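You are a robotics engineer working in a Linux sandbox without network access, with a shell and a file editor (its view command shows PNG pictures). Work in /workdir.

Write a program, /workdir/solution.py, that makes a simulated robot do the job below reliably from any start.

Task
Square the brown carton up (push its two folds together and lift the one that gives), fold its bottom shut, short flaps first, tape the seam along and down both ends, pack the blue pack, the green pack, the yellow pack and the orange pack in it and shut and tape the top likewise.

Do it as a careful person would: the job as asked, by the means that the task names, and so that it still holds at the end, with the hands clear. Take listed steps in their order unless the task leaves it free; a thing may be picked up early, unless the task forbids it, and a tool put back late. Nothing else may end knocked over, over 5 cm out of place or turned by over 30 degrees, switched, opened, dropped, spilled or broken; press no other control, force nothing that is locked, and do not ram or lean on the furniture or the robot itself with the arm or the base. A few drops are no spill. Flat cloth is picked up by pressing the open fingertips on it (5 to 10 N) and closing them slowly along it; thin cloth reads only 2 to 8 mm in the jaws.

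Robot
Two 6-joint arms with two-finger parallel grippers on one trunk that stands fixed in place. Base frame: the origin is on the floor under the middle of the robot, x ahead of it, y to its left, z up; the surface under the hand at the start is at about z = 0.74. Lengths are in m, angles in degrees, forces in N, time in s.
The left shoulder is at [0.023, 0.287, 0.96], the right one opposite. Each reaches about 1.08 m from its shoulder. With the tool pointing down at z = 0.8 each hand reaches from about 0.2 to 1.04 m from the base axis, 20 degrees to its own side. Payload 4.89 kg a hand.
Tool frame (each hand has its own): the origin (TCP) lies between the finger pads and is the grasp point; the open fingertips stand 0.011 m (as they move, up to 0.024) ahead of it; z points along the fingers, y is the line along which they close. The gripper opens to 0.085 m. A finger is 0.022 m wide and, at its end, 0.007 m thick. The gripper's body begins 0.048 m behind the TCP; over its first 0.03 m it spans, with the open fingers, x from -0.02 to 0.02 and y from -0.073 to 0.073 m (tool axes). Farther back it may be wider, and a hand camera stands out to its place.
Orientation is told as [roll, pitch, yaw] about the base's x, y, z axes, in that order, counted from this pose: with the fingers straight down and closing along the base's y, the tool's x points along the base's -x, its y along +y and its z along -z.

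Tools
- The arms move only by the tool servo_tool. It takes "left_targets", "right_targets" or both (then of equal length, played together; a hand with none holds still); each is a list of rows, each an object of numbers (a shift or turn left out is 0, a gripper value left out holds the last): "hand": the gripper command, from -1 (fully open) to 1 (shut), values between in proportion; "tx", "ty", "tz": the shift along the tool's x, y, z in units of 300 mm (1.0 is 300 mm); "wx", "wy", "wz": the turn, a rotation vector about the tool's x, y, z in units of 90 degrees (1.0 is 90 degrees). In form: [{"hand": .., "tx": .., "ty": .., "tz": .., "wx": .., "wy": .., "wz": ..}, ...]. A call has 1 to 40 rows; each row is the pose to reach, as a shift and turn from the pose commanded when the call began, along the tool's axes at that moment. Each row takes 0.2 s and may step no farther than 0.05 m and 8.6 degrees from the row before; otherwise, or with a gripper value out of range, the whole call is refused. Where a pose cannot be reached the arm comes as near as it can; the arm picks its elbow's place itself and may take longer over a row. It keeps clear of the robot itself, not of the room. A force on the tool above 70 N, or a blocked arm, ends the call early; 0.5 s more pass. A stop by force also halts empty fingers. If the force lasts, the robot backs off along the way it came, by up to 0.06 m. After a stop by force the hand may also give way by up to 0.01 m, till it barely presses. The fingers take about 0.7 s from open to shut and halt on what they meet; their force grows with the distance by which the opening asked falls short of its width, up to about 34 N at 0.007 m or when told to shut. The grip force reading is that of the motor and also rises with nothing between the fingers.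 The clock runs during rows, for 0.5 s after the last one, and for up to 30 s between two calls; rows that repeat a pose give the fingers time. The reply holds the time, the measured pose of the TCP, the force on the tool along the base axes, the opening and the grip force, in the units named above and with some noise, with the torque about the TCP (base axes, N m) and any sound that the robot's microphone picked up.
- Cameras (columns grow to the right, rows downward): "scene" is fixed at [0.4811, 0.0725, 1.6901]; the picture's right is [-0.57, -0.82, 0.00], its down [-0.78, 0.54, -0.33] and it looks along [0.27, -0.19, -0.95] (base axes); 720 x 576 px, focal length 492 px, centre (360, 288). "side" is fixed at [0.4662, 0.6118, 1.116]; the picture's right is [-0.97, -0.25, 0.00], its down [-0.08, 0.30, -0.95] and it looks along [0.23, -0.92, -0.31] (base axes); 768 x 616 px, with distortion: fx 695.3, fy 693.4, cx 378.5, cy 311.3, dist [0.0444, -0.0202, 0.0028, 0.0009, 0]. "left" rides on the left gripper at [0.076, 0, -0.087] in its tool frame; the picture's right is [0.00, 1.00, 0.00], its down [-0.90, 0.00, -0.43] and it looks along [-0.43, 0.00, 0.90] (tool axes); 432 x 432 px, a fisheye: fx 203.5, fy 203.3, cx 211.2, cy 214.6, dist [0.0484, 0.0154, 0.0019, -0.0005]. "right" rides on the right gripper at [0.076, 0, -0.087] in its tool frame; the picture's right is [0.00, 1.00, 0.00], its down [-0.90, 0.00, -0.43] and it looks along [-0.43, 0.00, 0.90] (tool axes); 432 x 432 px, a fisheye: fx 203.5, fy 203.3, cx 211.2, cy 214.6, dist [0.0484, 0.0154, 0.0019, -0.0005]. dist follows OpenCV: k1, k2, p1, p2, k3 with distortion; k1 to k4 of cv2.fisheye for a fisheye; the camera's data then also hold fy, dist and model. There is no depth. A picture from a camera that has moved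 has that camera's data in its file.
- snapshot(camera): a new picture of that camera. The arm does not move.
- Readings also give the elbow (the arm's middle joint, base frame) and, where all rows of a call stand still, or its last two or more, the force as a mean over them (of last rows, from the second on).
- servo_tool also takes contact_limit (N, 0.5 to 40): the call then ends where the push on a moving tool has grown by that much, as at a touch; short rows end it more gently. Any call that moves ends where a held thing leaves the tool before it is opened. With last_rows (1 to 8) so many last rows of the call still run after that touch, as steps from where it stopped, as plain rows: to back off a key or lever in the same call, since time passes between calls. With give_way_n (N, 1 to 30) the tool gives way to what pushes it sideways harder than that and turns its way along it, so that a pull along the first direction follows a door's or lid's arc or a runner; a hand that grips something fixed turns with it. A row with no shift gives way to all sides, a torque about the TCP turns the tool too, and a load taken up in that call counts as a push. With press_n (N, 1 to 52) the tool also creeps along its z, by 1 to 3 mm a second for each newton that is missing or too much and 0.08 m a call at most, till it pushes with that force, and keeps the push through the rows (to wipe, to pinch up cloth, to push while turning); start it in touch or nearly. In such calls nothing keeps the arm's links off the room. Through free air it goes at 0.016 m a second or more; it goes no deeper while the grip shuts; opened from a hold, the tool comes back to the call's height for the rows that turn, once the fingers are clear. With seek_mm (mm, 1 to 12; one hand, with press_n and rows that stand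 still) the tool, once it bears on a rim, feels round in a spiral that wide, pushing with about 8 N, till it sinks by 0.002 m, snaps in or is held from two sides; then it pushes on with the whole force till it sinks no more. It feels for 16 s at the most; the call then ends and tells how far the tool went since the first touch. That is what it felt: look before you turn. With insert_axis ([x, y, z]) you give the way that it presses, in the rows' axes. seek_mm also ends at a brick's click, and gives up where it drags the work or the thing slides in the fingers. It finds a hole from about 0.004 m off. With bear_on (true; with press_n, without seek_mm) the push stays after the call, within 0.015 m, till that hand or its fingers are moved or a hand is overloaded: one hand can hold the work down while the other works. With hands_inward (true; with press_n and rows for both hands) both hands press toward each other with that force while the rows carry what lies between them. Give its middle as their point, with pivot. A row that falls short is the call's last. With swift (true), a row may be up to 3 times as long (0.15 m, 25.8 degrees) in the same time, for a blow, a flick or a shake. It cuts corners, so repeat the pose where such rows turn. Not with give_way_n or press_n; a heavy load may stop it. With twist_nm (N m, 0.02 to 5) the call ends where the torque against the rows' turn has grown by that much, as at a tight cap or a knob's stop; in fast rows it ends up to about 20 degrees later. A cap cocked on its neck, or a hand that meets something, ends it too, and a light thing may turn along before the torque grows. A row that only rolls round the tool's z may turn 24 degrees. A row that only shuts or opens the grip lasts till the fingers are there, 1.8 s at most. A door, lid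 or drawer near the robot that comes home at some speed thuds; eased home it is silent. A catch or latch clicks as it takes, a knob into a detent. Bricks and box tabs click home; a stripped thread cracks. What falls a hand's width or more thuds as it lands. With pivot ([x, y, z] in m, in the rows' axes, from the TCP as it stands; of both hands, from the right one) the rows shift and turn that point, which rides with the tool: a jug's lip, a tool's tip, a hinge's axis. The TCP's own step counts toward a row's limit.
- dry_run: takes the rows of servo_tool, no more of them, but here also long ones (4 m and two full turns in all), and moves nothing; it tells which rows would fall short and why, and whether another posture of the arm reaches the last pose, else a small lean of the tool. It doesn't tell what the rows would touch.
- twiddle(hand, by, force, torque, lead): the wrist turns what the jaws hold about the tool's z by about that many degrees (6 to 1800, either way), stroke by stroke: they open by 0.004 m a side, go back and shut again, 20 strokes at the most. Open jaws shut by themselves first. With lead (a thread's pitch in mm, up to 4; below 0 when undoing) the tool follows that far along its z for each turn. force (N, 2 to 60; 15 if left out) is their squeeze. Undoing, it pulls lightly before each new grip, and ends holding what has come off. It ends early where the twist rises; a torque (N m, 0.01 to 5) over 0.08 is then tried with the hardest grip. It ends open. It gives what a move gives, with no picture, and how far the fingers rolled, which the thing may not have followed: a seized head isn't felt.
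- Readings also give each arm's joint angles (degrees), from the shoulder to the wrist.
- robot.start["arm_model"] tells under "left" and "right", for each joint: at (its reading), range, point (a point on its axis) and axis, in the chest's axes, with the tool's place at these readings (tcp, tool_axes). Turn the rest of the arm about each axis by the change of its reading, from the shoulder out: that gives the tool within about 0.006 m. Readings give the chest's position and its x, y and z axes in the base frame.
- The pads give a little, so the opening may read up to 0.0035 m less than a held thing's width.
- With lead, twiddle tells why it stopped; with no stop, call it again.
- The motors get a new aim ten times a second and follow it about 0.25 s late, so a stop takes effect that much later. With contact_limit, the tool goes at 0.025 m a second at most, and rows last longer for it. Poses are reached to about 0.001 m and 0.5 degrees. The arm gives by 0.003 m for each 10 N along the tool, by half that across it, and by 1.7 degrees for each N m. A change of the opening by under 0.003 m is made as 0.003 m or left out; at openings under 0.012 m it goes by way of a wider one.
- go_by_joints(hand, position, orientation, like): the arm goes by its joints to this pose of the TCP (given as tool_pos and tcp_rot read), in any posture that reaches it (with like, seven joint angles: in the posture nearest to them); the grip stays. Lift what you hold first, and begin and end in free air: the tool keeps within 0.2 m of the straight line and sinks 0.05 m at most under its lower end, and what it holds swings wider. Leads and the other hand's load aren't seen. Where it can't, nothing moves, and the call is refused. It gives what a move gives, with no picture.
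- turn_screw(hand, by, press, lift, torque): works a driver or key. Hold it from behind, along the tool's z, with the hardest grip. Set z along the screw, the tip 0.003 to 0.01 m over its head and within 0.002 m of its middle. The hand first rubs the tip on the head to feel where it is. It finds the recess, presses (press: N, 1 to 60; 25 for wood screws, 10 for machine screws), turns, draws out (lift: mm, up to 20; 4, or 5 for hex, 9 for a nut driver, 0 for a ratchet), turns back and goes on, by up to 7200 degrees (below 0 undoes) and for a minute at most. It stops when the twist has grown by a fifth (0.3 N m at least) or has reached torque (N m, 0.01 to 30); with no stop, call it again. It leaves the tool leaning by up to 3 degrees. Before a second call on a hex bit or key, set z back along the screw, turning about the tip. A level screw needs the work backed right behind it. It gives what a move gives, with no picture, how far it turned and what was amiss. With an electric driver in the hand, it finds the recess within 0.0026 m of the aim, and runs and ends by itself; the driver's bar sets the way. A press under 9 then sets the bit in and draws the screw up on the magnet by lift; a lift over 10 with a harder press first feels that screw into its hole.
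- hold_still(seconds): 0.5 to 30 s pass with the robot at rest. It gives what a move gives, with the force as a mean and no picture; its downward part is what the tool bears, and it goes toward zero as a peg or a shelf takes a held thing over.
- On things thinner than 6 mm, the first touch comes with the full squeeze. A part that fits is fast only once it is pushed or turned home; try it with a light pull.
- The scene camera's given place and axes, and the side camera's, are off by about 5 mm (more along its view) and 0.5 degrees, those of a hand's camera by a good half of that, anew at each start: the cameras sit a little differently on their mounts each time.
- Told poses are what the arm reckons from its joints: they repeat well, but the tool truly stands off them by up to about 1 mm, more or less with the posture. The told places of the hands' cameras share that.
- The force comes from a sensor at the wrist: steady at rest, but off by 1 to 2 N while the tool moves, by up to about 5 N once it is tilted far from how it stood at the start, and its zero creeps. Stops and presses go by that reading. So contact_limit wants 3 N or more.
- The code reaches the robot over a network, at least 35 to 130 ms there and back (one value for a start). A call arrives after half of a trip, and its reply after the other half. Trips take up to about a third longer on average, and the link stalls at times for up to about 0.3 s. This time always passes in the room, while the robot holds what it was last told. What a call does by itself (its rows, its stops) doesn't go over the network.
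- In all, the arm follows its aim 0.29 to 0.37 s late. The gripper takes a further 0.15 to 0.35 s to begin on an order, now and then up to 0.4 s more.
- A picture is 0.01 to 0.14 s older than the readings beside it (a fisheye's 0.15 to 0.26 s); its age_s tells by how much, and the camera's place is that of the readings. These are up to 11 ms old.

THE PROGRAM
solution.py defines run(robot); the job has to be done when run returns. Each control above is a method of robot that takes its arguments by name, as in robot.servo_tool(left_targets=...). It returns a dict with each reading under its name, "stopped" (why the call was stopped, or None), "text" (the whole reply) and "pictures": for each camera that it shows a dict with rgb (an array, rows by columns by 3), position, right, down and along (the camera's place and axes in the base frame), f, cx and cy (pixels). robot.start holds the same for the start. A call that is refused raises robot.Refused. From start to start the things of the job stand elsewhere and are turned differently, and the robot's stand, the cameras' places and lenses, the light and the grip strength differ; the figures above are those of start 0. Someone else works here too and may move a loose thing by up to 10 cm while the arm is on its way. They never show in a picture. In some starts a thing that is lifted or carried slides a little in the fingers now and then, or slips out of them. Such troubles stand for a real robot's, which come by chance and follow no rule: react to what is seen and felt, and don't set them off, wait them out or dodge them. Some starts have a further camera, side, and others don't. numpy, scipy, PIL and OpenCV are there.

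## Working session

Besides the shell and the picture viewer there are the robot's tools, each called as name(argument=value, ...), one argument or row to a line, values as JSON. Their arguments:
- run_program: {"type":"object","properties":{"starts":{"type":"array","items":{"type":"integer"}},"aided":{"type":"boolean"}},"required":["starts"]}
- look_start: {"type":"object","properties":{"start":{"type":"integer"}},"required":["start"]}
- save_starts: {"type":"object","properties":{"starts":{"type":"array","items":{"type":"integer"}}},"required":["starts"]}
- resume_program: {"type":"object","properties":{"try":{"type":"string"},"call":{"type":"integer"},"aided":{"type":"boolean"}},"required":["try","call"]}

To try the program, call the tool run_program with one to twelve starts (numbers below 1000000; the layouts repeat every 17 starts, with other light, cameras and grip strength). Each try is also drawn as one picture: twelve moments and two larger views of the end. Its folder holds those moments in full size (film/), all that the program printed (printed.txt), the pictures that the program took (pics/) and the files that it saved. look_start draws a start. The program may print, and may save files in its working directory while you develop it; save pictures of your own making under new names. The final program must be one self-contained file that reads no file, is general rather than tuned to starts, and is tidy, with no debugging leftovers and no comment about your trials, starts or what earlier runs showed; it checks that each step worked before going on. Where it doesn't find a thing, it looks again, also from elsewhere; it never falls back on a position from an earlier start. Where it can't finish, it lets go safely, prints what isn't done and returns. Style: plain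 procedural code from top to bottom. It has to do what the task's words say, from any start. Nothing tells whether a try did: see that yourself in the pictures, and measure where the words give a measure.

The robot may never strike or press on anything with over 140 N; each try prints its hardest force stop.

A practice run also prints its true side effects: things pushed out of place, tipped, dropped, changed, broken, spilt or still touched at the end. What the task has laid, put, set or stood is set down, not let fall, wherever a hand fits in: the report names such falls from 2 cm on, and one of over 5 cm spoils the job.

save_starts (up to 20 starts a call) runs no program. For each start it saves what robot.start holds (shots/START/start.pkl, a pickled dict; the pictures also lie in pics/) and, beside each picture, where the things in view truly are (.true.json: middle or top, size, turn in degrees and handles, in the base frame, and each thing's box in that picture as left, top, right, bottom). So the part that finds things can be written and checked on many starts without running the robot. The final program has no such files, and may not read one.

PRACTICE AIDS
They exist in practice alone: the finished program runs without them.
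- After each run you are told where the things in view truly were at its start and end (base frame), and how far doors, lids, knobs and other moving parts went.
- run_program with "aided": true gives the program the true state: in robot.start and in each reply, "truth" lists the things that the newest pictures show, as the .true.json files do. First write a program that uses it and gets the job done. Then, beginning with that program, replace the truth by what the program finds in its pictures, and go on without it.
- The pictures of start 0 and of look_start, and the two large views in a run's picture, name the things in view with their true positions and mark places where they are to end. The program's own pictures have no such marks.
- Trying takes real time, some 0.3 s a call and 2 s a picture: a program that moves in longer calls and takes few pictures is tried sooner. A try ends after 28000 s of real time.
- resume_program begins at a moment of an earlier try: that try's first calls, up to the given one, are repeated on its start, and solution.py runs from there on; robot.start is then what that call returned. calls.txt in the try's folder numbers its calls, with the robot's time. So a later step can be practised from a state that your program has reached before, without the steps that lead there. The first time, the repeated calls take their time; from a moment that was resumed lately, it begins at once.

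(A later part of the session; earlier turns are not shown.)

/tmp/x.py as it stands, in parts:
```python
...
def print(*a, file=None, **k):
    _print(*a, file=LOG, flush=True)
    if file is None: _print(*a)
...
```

run_program(
  starts=[155,156,157,158,159,160,161,162,163,164,165,166],
  aided=false,
)

```text
start 155: the program ran to its end; ended at 898 s after 436 calls; force stops 0; side effects: none; picture: runs/087_start155/film.png
truly, at the start (base frame, m): brown carton middle [0.828, -0.089, 0.742], turned -109.0 degrees; blue pack middle [0.656, 0.085, 0.757], turned -68.0 degrees; brown carton inside top [0.789, -0.075, 0.818], turned -109.0 degrees; green pack middle [0.884, 0.115, 0.755], turned -31.0 degrees; yellow pack middle [0.748, 0.169, 0.753], turned 111.0 degrees; orange pack middle [0.655, 0.175, 0.754], turned 11.0 degrees; brown carton right bottom flap middle [0.691, -0.231, 0.744], turned to -0.0 degrees (shut 90.0, open 0.0); brown carton back bottom flap middle [0.697, -0.201, 0.751], turned to 0.0 degrees (shut 90.0, open 0.0); brown carton back wall middle [0.778, -0.23, 0.751], turned to 178.0 degrees (shut 90.0, open 0.0); red tape gun middle [0.778, -0.44, 0.769], turned 32.0 degrees; brown carton back top flap middle [0.86, -0.259, 0.751], turned to 0.0 degrees (shut 90.0, open 0.0); brown carton front bottom flap middle [0.747, -0.06, 0.742], turned to 0.0 degrees (shut 90.0, open 0.0); brown carton left bottom flap middle [0.761, -0.033, 0.748], turned to 0.0 degrees (shut 90.0, open 0.0); brown carton left wall middle [0.838, -0.06, 0.748], turned to 2.0 degrees (shut 90.0, open 0.0); brown carton front top flap middle [0.91, -0.117, 0.742], turned to 0.0 degrees (shut 90.0, open 0.0); brown carton left top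 flap middle [0.916, -0.088, 0.748], turned to 0.0 degrees (shut 90.0, open 0.0)
truly, at the end (base frame, m): brown carton middle [0.764, -0.084, 0.79], turned -45.0 degrees; blue pack middle [0.676, -0.105, 0.764], turned 135.0 degrees; brown carton inside top [0.709, -0.138, 0.748], turned -45.0 degrees; green pack middle [0.747, -0.175, 0.762], turned -44.0 degrees; yellow pack middle [0.746, -0.174, 0.79], turned 135.0 degrees; orange pack middle [0.678, -0.105, 0.795], turned -44.0 degrees
truly, parts that move: brown carton right bottom flap turns from 90 (shut) to 0 (open) degrees: -0 at the start, -0 to 93.9 on the way, 89.7 at the end; brown carton back bottom flap turns from 90 (shut) to 0 (open) degrees: 0 at the start, 0 to 90.5 on the way, 90 at the end; brown carton back wall turns from 90 (shut) to 0 (open) degrees: 178 at the start, 45 to 178 on the way, 91.7 at the end; brown carton back top flap turns from 90 (shut) to 0 (open) degrees: 0 at the start, -0.8 to 90.3 on the way, 90.1 at the end; brown carton front bottom flap turns from 90 (shut) to 0 (open) degrees: 0 at the start, 0 to 90.3 on the way, 90 at the end; brown carton left bottom flap turns from 90 (shut) to 0 (open) degrees: 0 at the start, 0 to 93.9 on the way, 89.7 at the end; brown carton left wall turns from 90 (shut) to 0 (open) degrees: 2 at the start, 2 to 135.1 on the way, 88.3 at the end; brown carton front top flap turns from 90 (shut) to 0 (open) degrees: 0 at the start, -0.2 to 90.4 on the way, 90.3 at the end
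The carton is packed, shut and taped.

start 156: the program ran to its end; ended at 923 s after 437 calls; force stops 0; side effects: none; picture: runs/087_start156/film.png
truly, at the start (base frame, m): brown carton middle [0.714, -0.076, 0.742], turned -88.0 degrees; blue pack middle [0.682, 0.174, 0.757], turned -83.0 degrees; brown carton inside top [0.672, -0.077, 0.818], turned -88.0 degrees; green pack middle [0.806, 0.1, 0.755], turned 136.0 degrees; yellow pack middle [0.885, 0.236, 0.753], turned -180.0 degrees; orange pack middle [0.774, 0.201, 0.754], turned 86.0 degrees; brown carton back bottom flap middle [0.633, -0.229, 0.751], turned to 0.0 degrees (shut 90.0, open 0.0); brown carton right bottom flap middle [0.638, -0.259, 0.744], turned to -0.0 degrees (shut 90.0, open 0.0); brown carton back wall middle [0.72, -0.226, 0.751], turned to 178.0 degrees (shut 90.0, open 0.0); brown carton back top flap middle [0.806, -0.222, 0.751], turned to 0.0 degrees (shut 90.0, open 0.0); brown carton front bottom flap middle [0.628, -0.079, 0.742], turned to 0.0 degrees (shut 90.0, open 0.0); brown carton left bottom flap middle [0.631, -0.049, 0.748], turned to 0.0 degrees (shut 90.0, open 0.0); brown carton left wall middle [0.713, -0.046, 0.748], turned to 2.0 degrees (shut 90.0, open 0.0); red tape gun middle [0.838, -0.416, 0.769], turned 31.0 degrees; brown carton front top flap middle [0.801, -0.073, 0.742], turned to 0.0 degrees (shut 90.0, open 0.0); brown carton left top flap middle [0.796, -0.043, 0.748], turned to 0.0 degrees (shut 90.0, open 0.0)
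truly, at the end (base frame, m): brown carton middle [0.765, -0.045, 0.79], turned -45.0 degrees; blue pack middle [0.677, -0.067, 0.764], turned 135.0 degrees; brown carton inside top [0.711, -0.098, 0.748], turned -45.0 degrees; green pack middle [0.749, -0.138, 0.762], turned 135.0 degrees; yellow pack middle [0.749, -0.138, 0.79], turned 135.0 degrees; orange pack middle [0.678, -0.068, 0.795], turned -45.0 degrees
truly, parts that move: brown carton back bottom flap turns from 90 (shut) to 0 (open) degrees: 0 at the start, 0 to 90.4 on the way, 90 at the end; brown carton right bottom flap turns from 90 (shut) to 0 (open) degrees: -0 at the start, -0 to 93.9 on the way, 89.7 at the end; brown carton back wall turns from 90 (shut) to 0 (open) degrees: 178 at the start, 45 to 178 on the way, 92 at the end; brown carton back top flap turns from 90 (shut) to 0 (open) degrees: 0 at the start, -0.5 to 90.3 on the way, 90.1 at the end; brown carton front bottom flap turns from 90 (shut) to 0 (open) degrees: 0 at the start, 0 to 90.3 on the way, 90 at the end; brown carton left bottom flap turns from 90 (shut) to 0 (open) degrees: 0 at the start, 0 to 93.3 on the way, 89.7 at the end; brown carton left wall turns from 90 (shut) to 0 (open) degrees: 2 at the start, 2 to 135.1 on the way, 88 at the end; brown carton front top flap turns from 90 (shut) to 0 (open) degrees: 0 at the start, 0 to 90.4 on the way, 90.2 at the end
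The carton is packed, shut and taped.

start 157: the program ran to its end; ended at 1095 s after 507 calls; force stops 0; side effects: none; picture: runs/087_start157/film.png
truly, at the start (base frame, m): brown carton middle [0.854, -0.108, 0.742], turned -84.0 degrees; blue pack middle [0.705, 0.086, 0.757], turned -6.0 degrees; brown carton inside top [0.812, -0.112, 0.818], turned -84.0 degrees; green pack middle [0.814, 0.116, 0.755], turned -61.0 degrees; yellow pack middle [0.924, 0.195, 0.753], turned -68.0 degrees; orange pack middle [0.722, 0.224, 0.754], turned -47.0 degrees; brown carton back bottom flap middle [0.783, -0.266, 0.751], turned to 0.0 degrees (shut 90.0, open 0.0); brown carton right bottom flap middle [0.79, -0.296, 0.744], turned to -0.0 degrees (shut 90.0, open 0.0); brown carton front bottom flap middle [0.768, -0.117, 0.742], turned to 0.0 degrees (shut 90.0, open 0.0); brown carton back wall middle [0.869, -0.257, 0.751], turned to 178.0 degrees (shut 90.0, open 0.0); brown carton left bottom flap middle [0.769, -0.087, 0.748], turned to 0.0 degrees (shut 90.0, open 0.0); brown carton right wall middle [0.872, -0.288, 0.744], turned to 2.0 degrees (shut 90.0, open 0.0); brown carton left wall middle [0.851, -0.078, 0.748], turned to 2.0 degrees (shut 90.0, open 0.0)
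truly, at the end (base frame, m): brown carton middle [0.822, -0.079, 0.79], turned -46.0 degrees; blue pack middle [0.733, -0.099, 0.764], turned -45.0 degrees; brown carton inside top [0.767, -0.133, 0.748], turned -46.0 degrees; green pack middle [0.804, -0.169, 0.762], turned -45.0 degrees; yellow pack middle [0.804, -0.17, 0.79], turned -45.0 degrees; orange pack middle [0.733, -0.098, 0.795], turned 135.0 degrees
truly, parts that move: brown carton back bottom flap turns from 90 (shut) to 0 (open) degrees: 0 at the start, 0 to 90.4 on the way, 90 at the end; brown carton right bottom flap turns from 90 (shut) to 0 (open) degrees: -0 at the start, -0 to 93.9 on the way, 89.7 at the end; brown carton front bottom flap turns from 90 (shut) to 0 (open) degrees: 0 at the start, 0 to 90.3 on the way, 90 at the end; brown carton back wall turns from 90 (shut) to 0 (open) degrees: 178 at the start, 45 to 178 on the way, 92 at the end; brown carton left bottom flap turns from 90 (shut) to 0 (open) degrees: 0 at the start, 0 to 92.8 on the way, 89.7 at the end; brown carton right wall turns from 90 (shut) to 0 (open) degrees: 2 at the start, 2 to 135 on the way, 88 at the end; brown carton left wall turns from 90 (shut) to 0 (open) degrees: 2 at the start, 2 to 135 on the way, 87.9 at the end; brown carton back top flap turns from 90 (shut) to 0 (open) degrees: 0 at the start, -0.6 to 90.3 on the way, 90.1 at the end
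The carton is packed, shut and taped.

start 158: the program ran to its end; ended at 883 s after 428 calls; force stops 0; side effects: none; picture: runs/087_start158/film.png
truly, at the start (base frame, m): brown carton middle [0.726, -0.178, 0.742], turned -70.0 degrees; blue pack middle [0.934, 0.125, 0.757], turned -163.0 degrees; brown carton inside top [0.686, -0.192, 0.818], turned -70.0 degrees; green pack middle [0.799, 0.041, 0.755], turned -58.0 degrees; yellow pack middle [0.83, 0.149, 0.753], turned 53.0 degrees; orange pack middle [0.681, 0.13, 0.754], turned -102.0 degrees; brown carton back bottom flap middle [0.697, -0.348, 0.751], turned to 0.0 degrees (shut 90.0, open 0.0); brown carton back wall middle [0.778, -0.318, 0.751], turned to 178.0 degrees (shut 90.0, open 0.0); brown carton right bottom flap middle [0.711, -0.375, 0.744], turned to -0.0 degrees (shut 90.0, open 0.0); brown carton right wall middle [0.788, -0.347, 0.744], turned to 2.0 degrees (shut 90.0, open 0.0); brown carton front bottom flap middle [0.645, -0.208, 0.742], turned to 0.0 degrees (shut 90.0, open 0.0); brown carton left bottom flap middle [0.638, -0.178, 0.748], turned to 0.0 degrees (shut 90.0, open 0.0); brown carton back top flap middle [0.859, -0.288, 0.751], turned to 0.0 degrees (shut 90.0, open 0.0); brown carton left wall middle [0.715, -0.149, 0.748], turned to 2.0 degrees (shut 90.0, open 0.0); brown carton front top flap middle [0.807, -0.148, 0.742], turned to 0.0 degrees (shut 90.0, open 0.0); brown carton left top flap middle [0.793, -0.121, 0.748], turned to 0.0 degrees (shut 90.0, open 0.0)
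truly, at the end (base frame, m): brown carton middle [0.773, -0.064, 0.79], turned -46.0 degrees; blue pack middle [0.688, -0.086, 0.764], turned -44.0 degrees; brown carton inside top [0.718, -0.117, 0.748], turned -46.0 degrees; green pack middle [0.755, -0.152, 0.762], turned -45.0 degrees; yellow pack middle [0.756, -0.153, 0.79], turned -45.0 degrees; orange pack middle [0.686, -0.083, 0.795], turned 136.0 degrees
truly, parts that move: brown carton back bottom flap turns from 90 (shut) to 0 (open) degrees: 0 at the start, 0 to 90.4 on the way, 90 at the end; brown carton back wall turns from 90 (shut) to 0 (open) degrees: 178 at the start, 45 to 178 on the way, 91.8 at the end; brown carton right bottom flap turns from 90 (shut) to 0 (open) degrees: -0 at the start, -0 to 93.5 on the way, 89.7 at the end; brown carton right wall turns from 90 (shut) to 0 (open) degrees: 2 at the start, 2 to 135.1 on the way, 88.2 at the end; brown carton front bottom flap turns from 90 (shut) to 0 (open) degrees: 0 at the start, 0 to 90.3 on the way, 90 at the end; brown carton left bottom flap turns from 90 (shut) to 0 (open) degrees: 0 at the start, 0 to 93.5 on the way, 89.7 at the end; brown carton back top flap turns from 90 (shut) to 0 (open) degrees: 0 at the start, -0.4 to 90.3 on the way, 90.1 at the end; brown carton left wall turns from 90 (shut) to 0 (open) degrees: 2 at the start, 2 to 135.1 on the way, 88.2 at the end
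The carton is packed, shut and taped.

start 159: the program ran to its end; ended at 939 s after 431 calls; force stops 0; side effects: none; picture: runs/087_start159/film.png
truly, at the start (base frame, m): brown carton middle [0.837, -0.238, 0.742], turned -132.0 degrees; blue pack middle [0.857, -0.03, 0.757], turned 163.0 degrees; brown carton inside top [0.806, -0.21, 0.818], turned -132.0 degrees; green pack middle [0.805, 0.066, 0.755], turned 44.0 degrees; yellow pack middle [0.918, 0.086, 0.753], turned 163.0 degrees; orange pack middle [0.661, 0.107, 0.754], turned 87.0 degrees; brown carton right bottom flap middle [0.655, -0.315, 0.744], turned to -0.0 degrees (shut 90.0, open 0.0); brown carton back bottom flap middle [0.672, -0.291, 0.751], turned to 0.0 degrees (shut 90.0, open 0.0); brown carton back wall middle [0.736, -0.349, 0.751], turned to 178.0 degrees (shut 90.0, open 0.0); brown carton back top flap middle [0.799, -0.407, 0.751], turned to 0.0 degrees (shut 90.0, open 0.0); brown carton front bottom flap middle [0.773, -0.18, 0.742], turned to 0.0 degrees (shut 90.0, open 0.0); brown carton left bottom flap middle [0.796, -0.16, 0.748], turned to 0.0 degrees (shut 90.0, open 0.0); brown carton left wall middle [0.857, -0.216, 0.748], turned to 2.0 degrees (shut 90.0, open 0.0)
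truly, at the end (base frame, m): brown carton middle [0.772, -0.084, 0.79], turned -45.0 degrees; blue pack middle [0.693, -0.102, 0.764], turned -51.0 degrees; brown carton inside top [0.717, -0.137, 0.748], turned -45.0 degrees; green pack middle [0.755, -0.178, 0.762], turned 129.0 degrees; yellow pack middle [0.755, -0.179, 0.79], turned 129.0 degrees; orange pack middle [0.691, -0.098, 0.795], turned 129.0 degrees
truly, parts that move: brown carton right bottom flap turns from 90 (shut) to 0 (open) degrees: -0 at the start, -0 to 95.2 on the way, 89.7 at the end; brown carton back bottom flap turns from 90 (shut) to 0 (open) degrees: 0 at the start, 0 to 90.5 on the way, 90 at the end; brown carton back wall turns from 90 (shut) to 0 (open) degrees: 178 at the start, 45 to 178 on the way, 91.6 at the end; brown carton back top flap turns from 90 (shut) to 0 (open) degrees: 0 at the start, -0.5 to 90.3 on the way, 90.1 at the end; brown carton front bottom flap turns from 90 (shut) to 0 (open) degrees: 0 at the start, 0 to 90.3 on the way, 90 at the end; brown carton left bottom flap turns from 90 (shut) to 0 (open) degrees: 0 at the start, 0 to 94.5 on the way, 89.7 at the end; brown carton left wall turns from 90 (shut) to 0 (open) degrees: 2 at the start, 2 to 135.1 on the way, 88.4 at the end; brown carton front top flap turns from 90 (shut) to 0 (open) degrees: 0 at the start, -1.1 to 90.4 on the way, 90.2 at the end
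The carton is packed, shut and taped.

start 160: the program ran to its end; ended at 1148 s after 519 calls; force stops 0; side effects: none; picture: runs/087_start160/film.png
truly, at the start (base frame, m): brown carton middle [0.876, -0.182, 0.742], turned -74.0 degrees; blue pack middle [0.805, 0.122, 0.757], turned 61.0 degrees; brown carton inside top [0.836, -0.193, 0.818], turned -74.0 degrees; green pack middle [0.864, 0.014, 0.755], turned 45.0 degrees; yellow pack middle [0.916, 0.112, 0.753], turned -76.0 degrees; orange pack middle [1.002, 0.0, 0.754], turned -66.0 degrees; brown carton back bottom flap middle [0.834, -0.349, 0.751], turned to 0.0 degrees (shut 90.0, open 0.0); brown carton right bottom flap middle [0.846, -0.377, 0.744], turned to -0.0 degrees (shut 90.0, open 0.0); brown carton front bottom flap middle [0.793, -0.205, 0.742], turned to 0.0 degrees (shut 90.0, open 0.0); brown carton left bottom flap middle [0.789, -0.175, 0.748], turned to 0.0 degrees (shut 90.0, open 0.0); brown carton back wall middle [0.917, -0.326, 0.751], turned to 178.0 degrees (shut 90.0, open 0.0); red tape gun middle [0.93, -0.534, 0.769], turned 4.0 degrees; brown carton left wall middle [0.868, -0.153, 0.748], turned to 2.0 degrees (shut 90.0, open 0.0); brown carton back top flap middle [1.0, -0.302, 0.751], turned to 0.0 degrees (shut 90.0, open 0.0)
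truly, at the end (base frame, m): brown carton middle [0.87, -0.124, 0.79], turned -46.0 degrees; blue pack middle [0.781, -0.146, 0.764], turned 134.0 degrees; brown carton inside top [0.814, -0.177, 0.748], turned -46.0 degrees; green pack middle [0.852, -0.217, 0.762], turned 134.0 degrees; yellow pack middle [0.851, -0.218, 0.79], turned -46.0 degrees; orange pack middle [0.782, -0.145, 0.795], turned 135.0 degrees
truly, parts that move: brown carton back bottom flap turns from 90 (shut) to 0 (open) degrees: 0 at the start, 0 to 90.4 on the way, 90 at the end; brown carton right bottom flap turns from 90 (shut) to 0 (open) degrees: -0 at the start, -0 to 95.3 on the way, 89.7 at the end; brown carton front bottom flap turns from 90 (shut) to 0 (open) degrees: 0 at the start, -0.3 to 90.3 on the way, 90 at the end; brown carton left bottom flap turns from 90 (shut) to 0 (open) degrees: 0 at the start, 0 to 93.7 on the way, 89.7 at the end; brown carton back wall turns from 90 (shut) to 0 (open) degrees: 178 at the start, 45 to 178 on the way, 92.5 at the end; brown carton left wall turns from 90 (shut) to 0 (open) degrees: 2 at the start, 2 to 135 on the way, 87.5 at the end; brown carton back top flap turns from 90 (shut) to 0 (open) degrees: 0 at the start, -0.9 to 90.3 on the way, 90.1 at the end; brown carton front top flap turns from 90 (shut) to 0 (open) degrees: 0 at the start, 0 to 90.4 on the way, 90.3 at the end
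The carton is packed, shut and taped.

start 161: the program ran to its end; ended at 1156 s after 538 calls; force stops 0; side effects: none; picture: runs/087_start161/film.png
truly, at the start (base frame, m): brown carton middle [0.712, -0.146, 0.742], turned -68.0 degrees; blue pack middle [0.622, 0.172, 0.757], turned -162.0 degrees; brown carton inside top [0.673, -0.161, 0.818], turned -68.0 degrees; green pack middle [0.869, 0.078, 0.755], turned -129.0 degrees; yellow pack middle [0.765, 0.087, 0.753], turned -147.0 degrees; orange pack middle [0.78, 0.195, 0.754], turned -38.0 degrees; brown carton front bottom flap middle [0.632, -0.178, 0.742], turned to 0.0 degrees (shut 90.0, open 0.0); brown carton left bottom flap middle [0.624, -0.149, 0.748], turned to 0.0 degrees (shut 90.0, open 0.0); brown carton back bottom flap middle [0.688, -0.317, 0.751], turned to 0.0 degrees (shut 90.0, open 0.0); brown carton right bottom flap middle [0.703, -0.343, 0.744], turned to -0.0 degrees (shut 90.0, open 0.0); brown carton left wall middle [0.7, -0.118, 0.748], turned to 2.0 degrees (shut 90.0, open 0.0); brown carton back wall middle [0.768, -0.284, 0.751], turned to 178.0 degrees (shut 90.0, open 0.0); brown carton right wall middle [0.78, -0.312, 0.744], turned to 2.0 degrees (shut 90.0, open 0.0); brown carton left top flap middle [0.777, -0.087, 0.748], turned to 0.0 degrees (shut 90.0, open 0.0); brown carton front top flap middle [0.792, -0.113, 0.742], turned to 0.0 degrees (shut 90.0, open 0.0); brown carton back top flap middle [0.848, -0.252, 0.751], turned to 0.0 degrees (shut 90.0, open 0.0)
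truly, at the end (base frame, m): brown carton middle [0.765, -0.046, 0.79], turned -46.0 degrees; blue pack middle [0.677, -0.064, 0.764], turned -46.0 degrees; brown carton inside top [0.71, -0.099, 0.748], turned -46.0 degrees; green pack middle [0.743, -0.135, 0.762], turned 134.0 degrees; yellow pack middle [0.742, -0.131, 0.79], turned -47.0 degrees; orange pack middle [0.677, -0.064, 0.795], turned 134.0 degrees
truly, parts that move: brown carton front bottom flap turns from 90 (shut) to 0 (open) degrees: 0 at the start, 0 to 90.3 on the way, 90 at the end; brown carton left bottom flap turns from 90 (shut) to 0 (open) degrees: 0 at the start, 0 to 94.3 on the way, 89.7 at the end; brown carton back bottom flap turns from 90 (shut) to 0 (open) degrees: 0 at the start, 0 to 90.5 on the way, 90 at the end; brown carton right bottom flap turns from 90 (shut) to 0 (open) degrees: -0 at the start, -0 to 95.1 on the way, 89.7 at the end; brown carton left wall turns from 90 (shut) to 0 (open) degrees: 2 at the start, 2 to 135.1 on the way, 88.8 at the end; brown carton back wall turns from 90 (shut) to 0 (open) degrees: 178 at the start, 45 to 178 on the way, 91.2 at the end; brown carton right wall turns from 90 (shut) to 0 (open) degrees: 2 at the start, 2 to 135.1 on the way, 88.8 at the end; brown carton left top flap turns from 90 (shut) to 0 (open) degrees: 0 at the start, 0 to 92.5 on the way, 89.9 at the end
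Trying to square the carton up: the carton has not bent past square.
Trying to pack the blue pack: the blue pack has slipped out of the fingers.
Trying to pack the yellow pack: the yellow pack has slipped out of the fingers.
Trying to put the tape gun back: the tape gun has slipped out of the fingers.
The carton is packed, shut and taped.

start 162: the program ran to its end; ended at 933 s after 440 calls; force stops 0; side effects: none; picture: runs/087_start162/film.png
truly, at the start (base frame, m): brown carton middle [0.647, -0.168, 0.742], turned -80.0 degrees; blue pack middle [0.625, 0.077, 0.757], turned 120.0 degrees; brown carton inside top [0.605, -0.176, 0.818], turned -80.0 degrees; green pack middle [0.582, 0.184, 0.755], turned 174.0 degrees; yellow pack middle [0.744, 0.021, 0.753], turned 37.0 degrees; orange pack middle [0.813, 0.204, 0.754], turned 68.0 degrees; brown carton back bottom flap middle [0.587, -0.331, 0.751], turned to 0.0 degrees (shut 90.0, open 0.0); brown carton right bottom flap middle [0.596, -0.36, 0.744], turned to -0.0 degrees (shut 90.0, open 0.0); brown carton back wall middle [0.672, -0.316, 0.751], turned to 178.0 degrees (shut 90.0, open 0.0); brown carton front bottom flap middle [0.561, -0.183, 0.742], turned to 0.0 degrees (shut 90.0, open 0.0); brown carton left bottom flap middle [0.56, -0.153, 0.748], turned to 0.0 degrees (shut 90.0, open 0.0); brown carton right wall middle [0.678, -0.346, 0.744], turned to 2.0 degrees (shut 90.0, open 0.0); brown carton left wall middle [0.641, -0.139, 0.748], turned to 2.0 degrees (shut 90.0, open 0.0); brown carton back top flap middle [0.757, -0.301, 0.751], turned to 0.0 degrees (shut 90.0, open 0.0); brown carton front top flap middle [0.732, -0.153, 0.742], turned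 to 0.0 degrees (shut 90.0, open 0.0); red tape gun middle [0.703, -0.503, 0.769], turned 27.0 degrees
truly, at the end (base frame, m): brown carton middle [0.764, -0.13, 0.79], turned -46.0 degrees; blue pack middle [0.679, -0.151, 0.764], turned 134.0 degrees; brown carton inside top [0.709, -0.183, 0.748], turned -46.0 degrees; green pack middle [0.746, -0.22, 0.762], turned 134.0 degrees; yellow pack middle [0.748, -0.224, 0.79], turned 135.0 degrees; orange pack middle [0.678, -0.151, 0.795], turned 135.0 degrees
truly, parts that move: brown carton back bottom flap turns from 90 (shut) to 0 (open) degrees: 0 at the start, 0 to 90.4 on the way, 90 at the end; brown carton right bottom flap turns from 90 (shut) to 0 (open) degrees: -0 at the start, -0 to 93.2 on the way, 89.7 at the end; brown carton back wall turns from 90 (shut) to 0 (open) degrees: 178 at the start, 45 to 178 on the way, 92.1 at the end; brown carton front bottom flap turns from 90 (shut) to 0 (open) degrees: 0 at the start, 0 to 90.3 on the way, 90 at the end; brown carton left bottom flap turns from 90 (shut) to 0 (open) degrees: 0 at the start, 0 to 93.1 on the way, 89.7 at the end; brown carton right wall turns from 90 (shut) to 0 (open) degrees: 2 at the start, 2 to 135.1 on the way, 87.9 at the end; brown carton left wall turns from 90 (shut) to 0 (open) degrees: 2 at the start, 2 to 135.1 on the way, 87.9 at the end; brown carton back top flap turns from 90 (shut) to 0 (open) degrees: 0 at the start, 0 to 90.3 on the way, 90 at the end
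Trying to pack the orange pack: the orange pack is not between the fingers.
The carton is packed, shut and taped.

start 163: the program ran to its end; ended at 1029 s after 468 calls; force stops 0; side effects: none; picture: runs/087_start163/film.png
truly, at the start (base frame, m): brown carton middle [0.827, -0.314, 0.742], turned -66.0 degrees; blue pack middle [0.8, -0.103, 0.757], turned -9.0 degrees; brown carton inside top [0.788, -0.331, 0.818], turned -66.0 degrees; green pack middle [0.933, -0.106, 0.755], turned -156.0 degrees; yellow pack middle [0.885, 0.009, 0.753], turned 160.0 degrees; orange pack middle [0.776, -0.011, 0.754], turned 52.0 degrees; brown carton left bottom flap middle [0.739, -0.32, 0.748], turned to 0.0 degrees (shut 90.0, open 0.0); brown carton front bottom flap middle [0.748, -0.349, 0.742], turned to 0.0 degrees (shut 90.0, open 0.0); brown carton back bottom flap middle [0.808, -0.486, 0.751], turned to 0.0 degrees (shut 90.0, open 0.0); brown carton right bottom flap middle [0.824, -0.512, 0.744], turned to -0.0 degrees (shut 90.0, open 0.0)
truly, at the end (base frame, m): brown carton middle [0.87, -0.257, 0.79], turned -47.0 degrees; blue pack middle [0.78, -0.275, 0.764], turned 134.0 degrees; brown carton inside top [0.814, -0.31, 0.748], turned -47.0 degrees; green pack middle [0.85, -0.347, 0.762], turned 134.0 degrees; yellow pack middle [0.85, -0.348, 0.79], turned 133.0 degrees; orange pack middle [0.779, -0.273, 0.795], turned -46.0 degrees
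truly, parts that move: brown carton left bottom flap turns from 90 (shut) to 0 (open) degrees: 0 at the start, 0 to 94.1 on the way, 89.7 at the end; brown carton front bottom flap turns from 90 (shut) to 0 (open) degrees: 0 at the start, -0.5 to 90.3 on the way, 90 at the end; brown carton back bottom flap turns from 90 (shut) to 0 (open) degrees: 0 at the start, 0 to 90.4 on the way, 90 at the end; brown carton right bottom flap turns from 90 (shut) to 0 (open) degrees: -0 at the start, -0 to 96.4 on the way, 89.7 at the end; brown carton left wall turns from 90 (shut) to 0 (open) degrees: 2 at the start, 2 to 135.1 on the way, 88.2 at the end; brown carton left top flap turns from 90 (shut) to 0 (open) degrees: 0 at the start, 0 to 92.5 on the way, 89.9 at the end; brown carton front top flap turns from 90 (shut) to 0 (open) degrees: 0 at the start, 0 to 90.4 on the way, 90.2 at the end; brown carton back wall turns from 90 (shut) to 0 (open) degrees: 178 at the start, 45 to 178 on the way, 91.8 at the end
The carton is packed, shut and taped.

start 164: the program ran to its end; ended at 955 s after 429 calls; force stops 0; side effects: none; picture: runs/087_start164/film.png
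truly, at the start (base frame, m): brown carton middle [0.769, -0.21, 0.742], turned -101.0 degrees; blue pack middle [0.629, -0.029, 0.757], turned -148.0 degrees; brown carton inside top [0.728, -0.202, 0.818], turned -101.0 degrees; green pack middle [0.636, 0.111, 0.755], turned -91.0 degrees; yellow pack middle [0.835, 0.087, 0.753], turned -82.0 degrees; orange pack middle [0.77, -0.042, 0.754], turned -166.0 degrees; brown carton back bottom flap middle [0.656, -0.341, 0.751], turned to 0.0 degrees (shut 90.0, open 0.0); brown carton right bottom flap middle [0.654, -0.372, 0.744], turned to -0.0 degrees (shut 90.0, open 0.0); brown carton back wall middle [0.741, -0.357, 0.751], turned to 178.0 degrees (shut 90.0, open 0.0); brown carton front bottom flap middle [0.684, -0.194, 0.742], turned to 0.0 degrees (shut 90.0, open 0.0); brown carton left bottom flap middle [0.694, -0.165, 0.748], turned to 0.0 degrees (shut 90.0, open 0.0); brown carton back top flap middle [0.826, -0.374, 0.751], turned to 0.0 degrees (shut 90.0, open 0.0); brown carton left wall middle [0.775, -0.181, 0.748], turned to 2.0 degrees (shut 90.0, open 0.0); brown carton front top flap middle [0.854, -0.226, 0.742], turned to 0.0 degrees (shut 90.0, open 0.0); brown carton left top flap middle [0.856, -0.196, 0.748], turned to 0.0 degrees (shut 90.0, open 0.0); red tape gun middle [0.812, -0.602, 0.769], turned 8.0 degrees
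truly, at the end (base frame, m): brown carton middle [0.765, -0.184, 0.79], turned -46.0 degrees; blue pack middle [0.675, -0.2, 0.764], turned -47.0 degrees; brown carton inside top [0.71, -0.237, 0.748], turned -46.0 degrees; green pack middle [0.745, -0.277, 0.762], turned 133.0 degrees; yellow pack middle [0.745, -0.276, 0.79], turned 133.0 degrees; orange pack middle [0.676, -0.202, 0.795], turned -47.0 degrees
truly, parts that move: brown carton back bottom flap turns from 90 (shut) to 0 (open) degrees: 0 at the start, 0 to 90.5 on the way, 90 at the end; brown carton right bottom flap turns from 90 (shut) to 0 (open) degrees: -0 at the start, -0 to 93.9 on the way, 89.7 at the end; brown carton back wall turns from 90 (shut) to 0 (open) degrees: 178 at the start, 45 to 178 on the way, 91.7 at the end; brown carton front bottom flap turns from 90 (shut) to 0 (open) degrees: 0 at the start, 0 to 90.3 on the way, 90 at the end; brown carton left bottom flap turns from 90 (shut) to 0 (open) degrees: 0 at the start, 0 to 93.7 on the way, 89.7 at the end; brown carton back top flap turns from 90 (shut) to 0 (open) degrees: 0 at the start, -0.2 to 90.3 on the way, 90.1 at the end; brown carton left wall turns from 90 (shut) to 0 (open) degrees: 2 at the start, 2 to 135.1 on the way, 88.3 at the end; brown carton front top flap turns from 90 (shut) to 0 (open) degrees: 0 at the start, 0 to 90.4 on the way, 90.3 at the end
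The carton is packed, shut and taped.

start 165: the program ran to its end; ended at 905 s after 431 calls; force stops 0; side effects: none; picture: runs/087_start165/film.png
truly, at the start (base frame, m): brown carton middle [0.741, -0.242, 0.742], turned -88.0 degrees; blue pack middle [0.645, -0.05, 0.757], turned 126.0 degrees; brown carton inside top [0.699, -0.243, 0.818], turned -88.0 degrees; green pack middle [0.749, -0.062, 0.755], turned 92.0 degrees; yellow pack middle [0.87, -0.078, 0.753], turned -127.0 degrees; orange pack middle [0.8, 0.068, 0.754], turned -160.0 degrees; brown carton back bottom flap middle [0.66, -0.394, 0.751], turned to 0.0 degrees (shut 90.0, open 0.0); brown carton right bottom flap middle [0.664, -0.424, 0.744], turned to -0.0 degrees (shut 90.0, open 0.0); brown carton front bottom flap middle [0.654, -0.245, 0.742], turned to 0.0 degrees (shut 90.0, open 0.0); brown carton back wall middle [0.746, -0.391, 0.751], turned to 178.0 degrees (shut 90.0, open 0.0); brown carton left bottom flap middle [0.657, -0.214, 0.748], turned to 0.0 degrees (shut 90.0, open 0.0); brown carton left wall middle [0.74, -0.212, 0.748], turned to 2.0 degrees (shut 90.0, open 0.0); brown carton back top flap middle [0.832, -0.389, 0.751], turned to 0.0 degrees (shut 90.0, open 0.0); red tape gun middle [0.77, -0.635, 0.769], turned -7.0 degrees; brown carton front top flap middle [0.827, -0.239, 0.742], turned to 0.0 degrees (shut 90.0, open 0.0); brown carton left top flap middle [0.822, -0.209, 0.748], turned to 0.0 degrees (shut 90.0, open 0.0)
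truly, at the end (base frame, m): brown carton middle [0.764, -0.219, 0.79], turned -46.0 degrees; blue pack middle [0.676, -0.239, 0.764], turned -46.0 degrees; brown carton inside top [0.709, -0.273, 0.748], turned -46.0 degrees; green pack middle [0.746, -0.309, 0.762], turned 135.0 degrees; yellow pack middle [0.748, -0.311, 0.79], turned 135.0 degrees; orange pack middle [0.675, -0.238, 0.795], turned -45.0 degrees; brown carton back top flap middle [0.686, -0.304, 0.838], turned to 90.1 degrees (shut 90.0, open 0.0); brown carton back wall middle [0.658, -0.331, 0.79], turned to 92.5 degrees (shut 90.0, open 0.0)
truly, parts that move: brown carton back bottom flap turns from 90 (shut) to 0 (open) degrees: 0 at the start, 0 to 90.4 on the way, 90 at the end; brown carton right bottom flap turns from 90 (shut) to 0 (open) degrees: -0 at the start, -0 to 94.3 on the way, 89.7 at the end; brown carton front bottom flap turns from 90 (shut) to 0 (open) degrees: 0 at the start, 0 to 90.3 on the way, 90 at the end; brown carton back wall turns from 90 (shut) to 0 (open) degrees: 178 at the start, 45 to 178 on the way, 92.5 at the end; brown carton left bottom flap turns from 90 (shut) to 0 (open) degrees: 0 at the start, 0 to 93.7 on the way, 89.7 at the end; brown carton left wall turns from 90 (shut) to 0 (open) degrees: 2 at the start, 2 to 135.1 on the way, 87.5 at the end; brown carton back top flap turns from 90 (shut) to 0 (open) degrees: 0 at the start, -0.1 to 90.3 on the way, 90.1 at the end; brown carton front top flap turns from 90 (shut) to 0 (open) degrees: 0 at the start, 0 to 90.4 on the way, 90.3 at the end
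The carton is packed, shut and taped.

start 166: the program ran to its end; ended at 931 s after 445 calls; force stops 0; side effects: none; picture: runs/087_start166/film.png
truly, at the start (base frame, m): brown carton middle [0.726, -0.105, 0.742], turned -90.0 degrees; blue pack middle [0.626, 0.149, 0.757], turned -49.0 degrees; brown carton inside top [0.684, -0.105, 0.818], turned -90.0 degrees; green pack middle [0.889, 0.072, 0.755], turned -158.0 degrees; yellow pack middle [0.805, 0.134, 0.753], turned 123.0 degrees; orange pack middle [0.726, 0.104, 0.754], turned 85.0 degrees; brown carton back bottom flap middle [0.64, -0.255, 0.751], turned to 0.0 degrees (shut 90.0, open 0.0); brown carton right bottom flap middle [0.644, -0.285, 0.744], turned to -0.0 degrees (shut 90.0, open 0.0); brown carton back wall middle [0.726, -0.255, 0.751], turned to 178.0 degrees (shut 90.0, open 0.0); brown carton right wall middle [0.726, -0.285, 0.744], turned to 2.0 degrees (shut 90.0, open 0.0); brown carton back top flap middle [0.812, -0.255, 0.751], turned to 0.0 degrees (shut 90.0, open 0.0); brown carton right top flap middle [0.808, -0.285, 0.744], turned to -0.0 degrees (shut 90.0, open 0.0); brown carton front bottom flap middle [0.64, -0.105, 0.742], turned to 0.0 degrees (shut 90.0, open 0.0); brown carton left bottom flap middle [0.644, -0.075, 0.748], turned to 0.0 degrees (shut 90.0, open 0.0); red tape gun middle [0.76, -0.486, 0.769], turned 10.0 degrees; brown carton left wall middle [0.726, -0.075, 0.748], turned to 2.0 degrees (shut 90.0, open 0.0)
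truly, at the end (base frame, m): brown carton middle [0.765, -0.064, 0.79], turned -45.0 degrees; blue pack middle [0.678, -0.084, 0.764], turned 134.0 degrees; brown carton inside top [0.71, -0.118, 0.748], turned -45.0 degrees; green pack middle [0.747, -0.157, 0.762], turned 135.0 degrees; yellow pack middle [0.748, -0.157, 0.79], turned 134.0 degrees; orange pack middle [0.679, -0.086, 0.795], turned -45.0 degrees
truly, parts that move: brown carton back bottom flap turns from 90 (shut) to 0 (open) degrees: 0 at the start, 0 to 90.5 on the way, 90 at the end; brown carton right bottom flap turns from 90 (shut) to 0 (open) degrees: -0 at the start, -0 to 94.4 on the way, 89.7 at the end; brown carton back wall turns from 90 (shut) to 0 (open) degrees: 178 at the start, 45 to 178 on the way, 91.5 at the end; brown carton right wall turns from 90 (shut) to 0 (open) degrees: 2 at the start, 2 to 135.1 on the way, 88.5 at the end; brown carton back top flap turns from 90 (shut) to 0 (open) degrees: 0 at the start, -0.5 to 90.3 on the way, 90.1 at the end; brown carton right top flap turns from 90 (shut) to 0 (open) degrees: -0 at the start, -0 to 92.4 on the way, 89.9 at the end; brown carton front bottom flap turns from 90 (shut) to 0 (open) degrees: 0 at the start, 0 to 90.3 on the way, 90 at the end; brown carton left bottom flap turns from 90 (shut) to 0 (open) degrees: 0 at the start, 0 to 93.7 on the way, 89.7 at the end
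The carton is packed, shut and taped.
```

```bash
cd /workdir && cat dev/ends2.py && python3 dev/ends2.py 087 && python3 -c "
from PIL import Image; print(Image.open('/tmp/a.png').size)"
```

```text
"""ends2.py RUNPREFIX : the four tape-check pictures of each start (final builds), one row a start -> /tmp/a.png"""
import sys,glob,cv2,numpy as np
rows=[]
for d in sorted(sum((glob.glob('/workdir/runs/%s*'%a) for a in sys.argv[1:]),[])):
    P=[f for f in glob.glob(d+'/pics/*.png') if not f.split('/')[-1].startswith('000')]
    P.sort(key=lambda f:int(f.split('/')[-1].split('_')[0]))
    L=[i for i,f in enumerate(P) if 'left' in f and i>20 and all('right' in g for g in P[i-18:i])]
    if not L: continue
    F=[P[i+k] for i in (L[0],L[-1]) for k in (-1,0)]
    ims=[cv2.imread(f)[70:330,70:370] for f in F]
    r=np.hstack(ims).copy(); cv2.putText(r,d.split('/')[-1],(4,16),0,.55,(0,255,0),2); rows.append(r); print(d,[f.split('/')[-1] for f in F])
cv2.imwrite('/tmp/a.png',np.vstack(rows))
/workdir/runs/087_start155 ['224_right.png', '227_left.png', '483_right.png', '486_left.png']
/workdir/runs/087_start156 ['225_right.png', '229_left.png', '485_right.png', '488_left.png']
/workdir/runs/087_start157 ['218_right.png', '221_left.png', '556_right.png', '559_left.png']
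/workdir/runs/087_start158 ['208_right.png', '212_left.png', '475_right.png', '478_left.png']
/workdir/runs/087_start159 ['212_right.png', '216_left.png', '478_right.png', '481_left.png']
/workdir/runs/087_start160 ['222_right.png', '225_left.png', '569_right.png', '572_left.png']
/workdir/runs/087_start161 ['246_right.png', '249_left.png', '591_right.png', '595_left.png']
/workdir/runs/087_start162 ['206_right.png', '209_left.png', '487_right.png', '490_left.png']
/workdir/runs/087_start163 ['246_right.png', '250_left.png', '518_right.png', '521_left.png']
/workdir/runs/087_start164 ['220_right.png', '223_left.png', '478_right.png', '481_left.png']
/workdir/runs/087_start165 ['217_right.png', '221_left.png', '478_right.png', '481_left.png']
/workdir/runs/087_start166 ['230_right.png', '234_left.png', '491_right.png', '494_left.png']
(1200, 3120)
```

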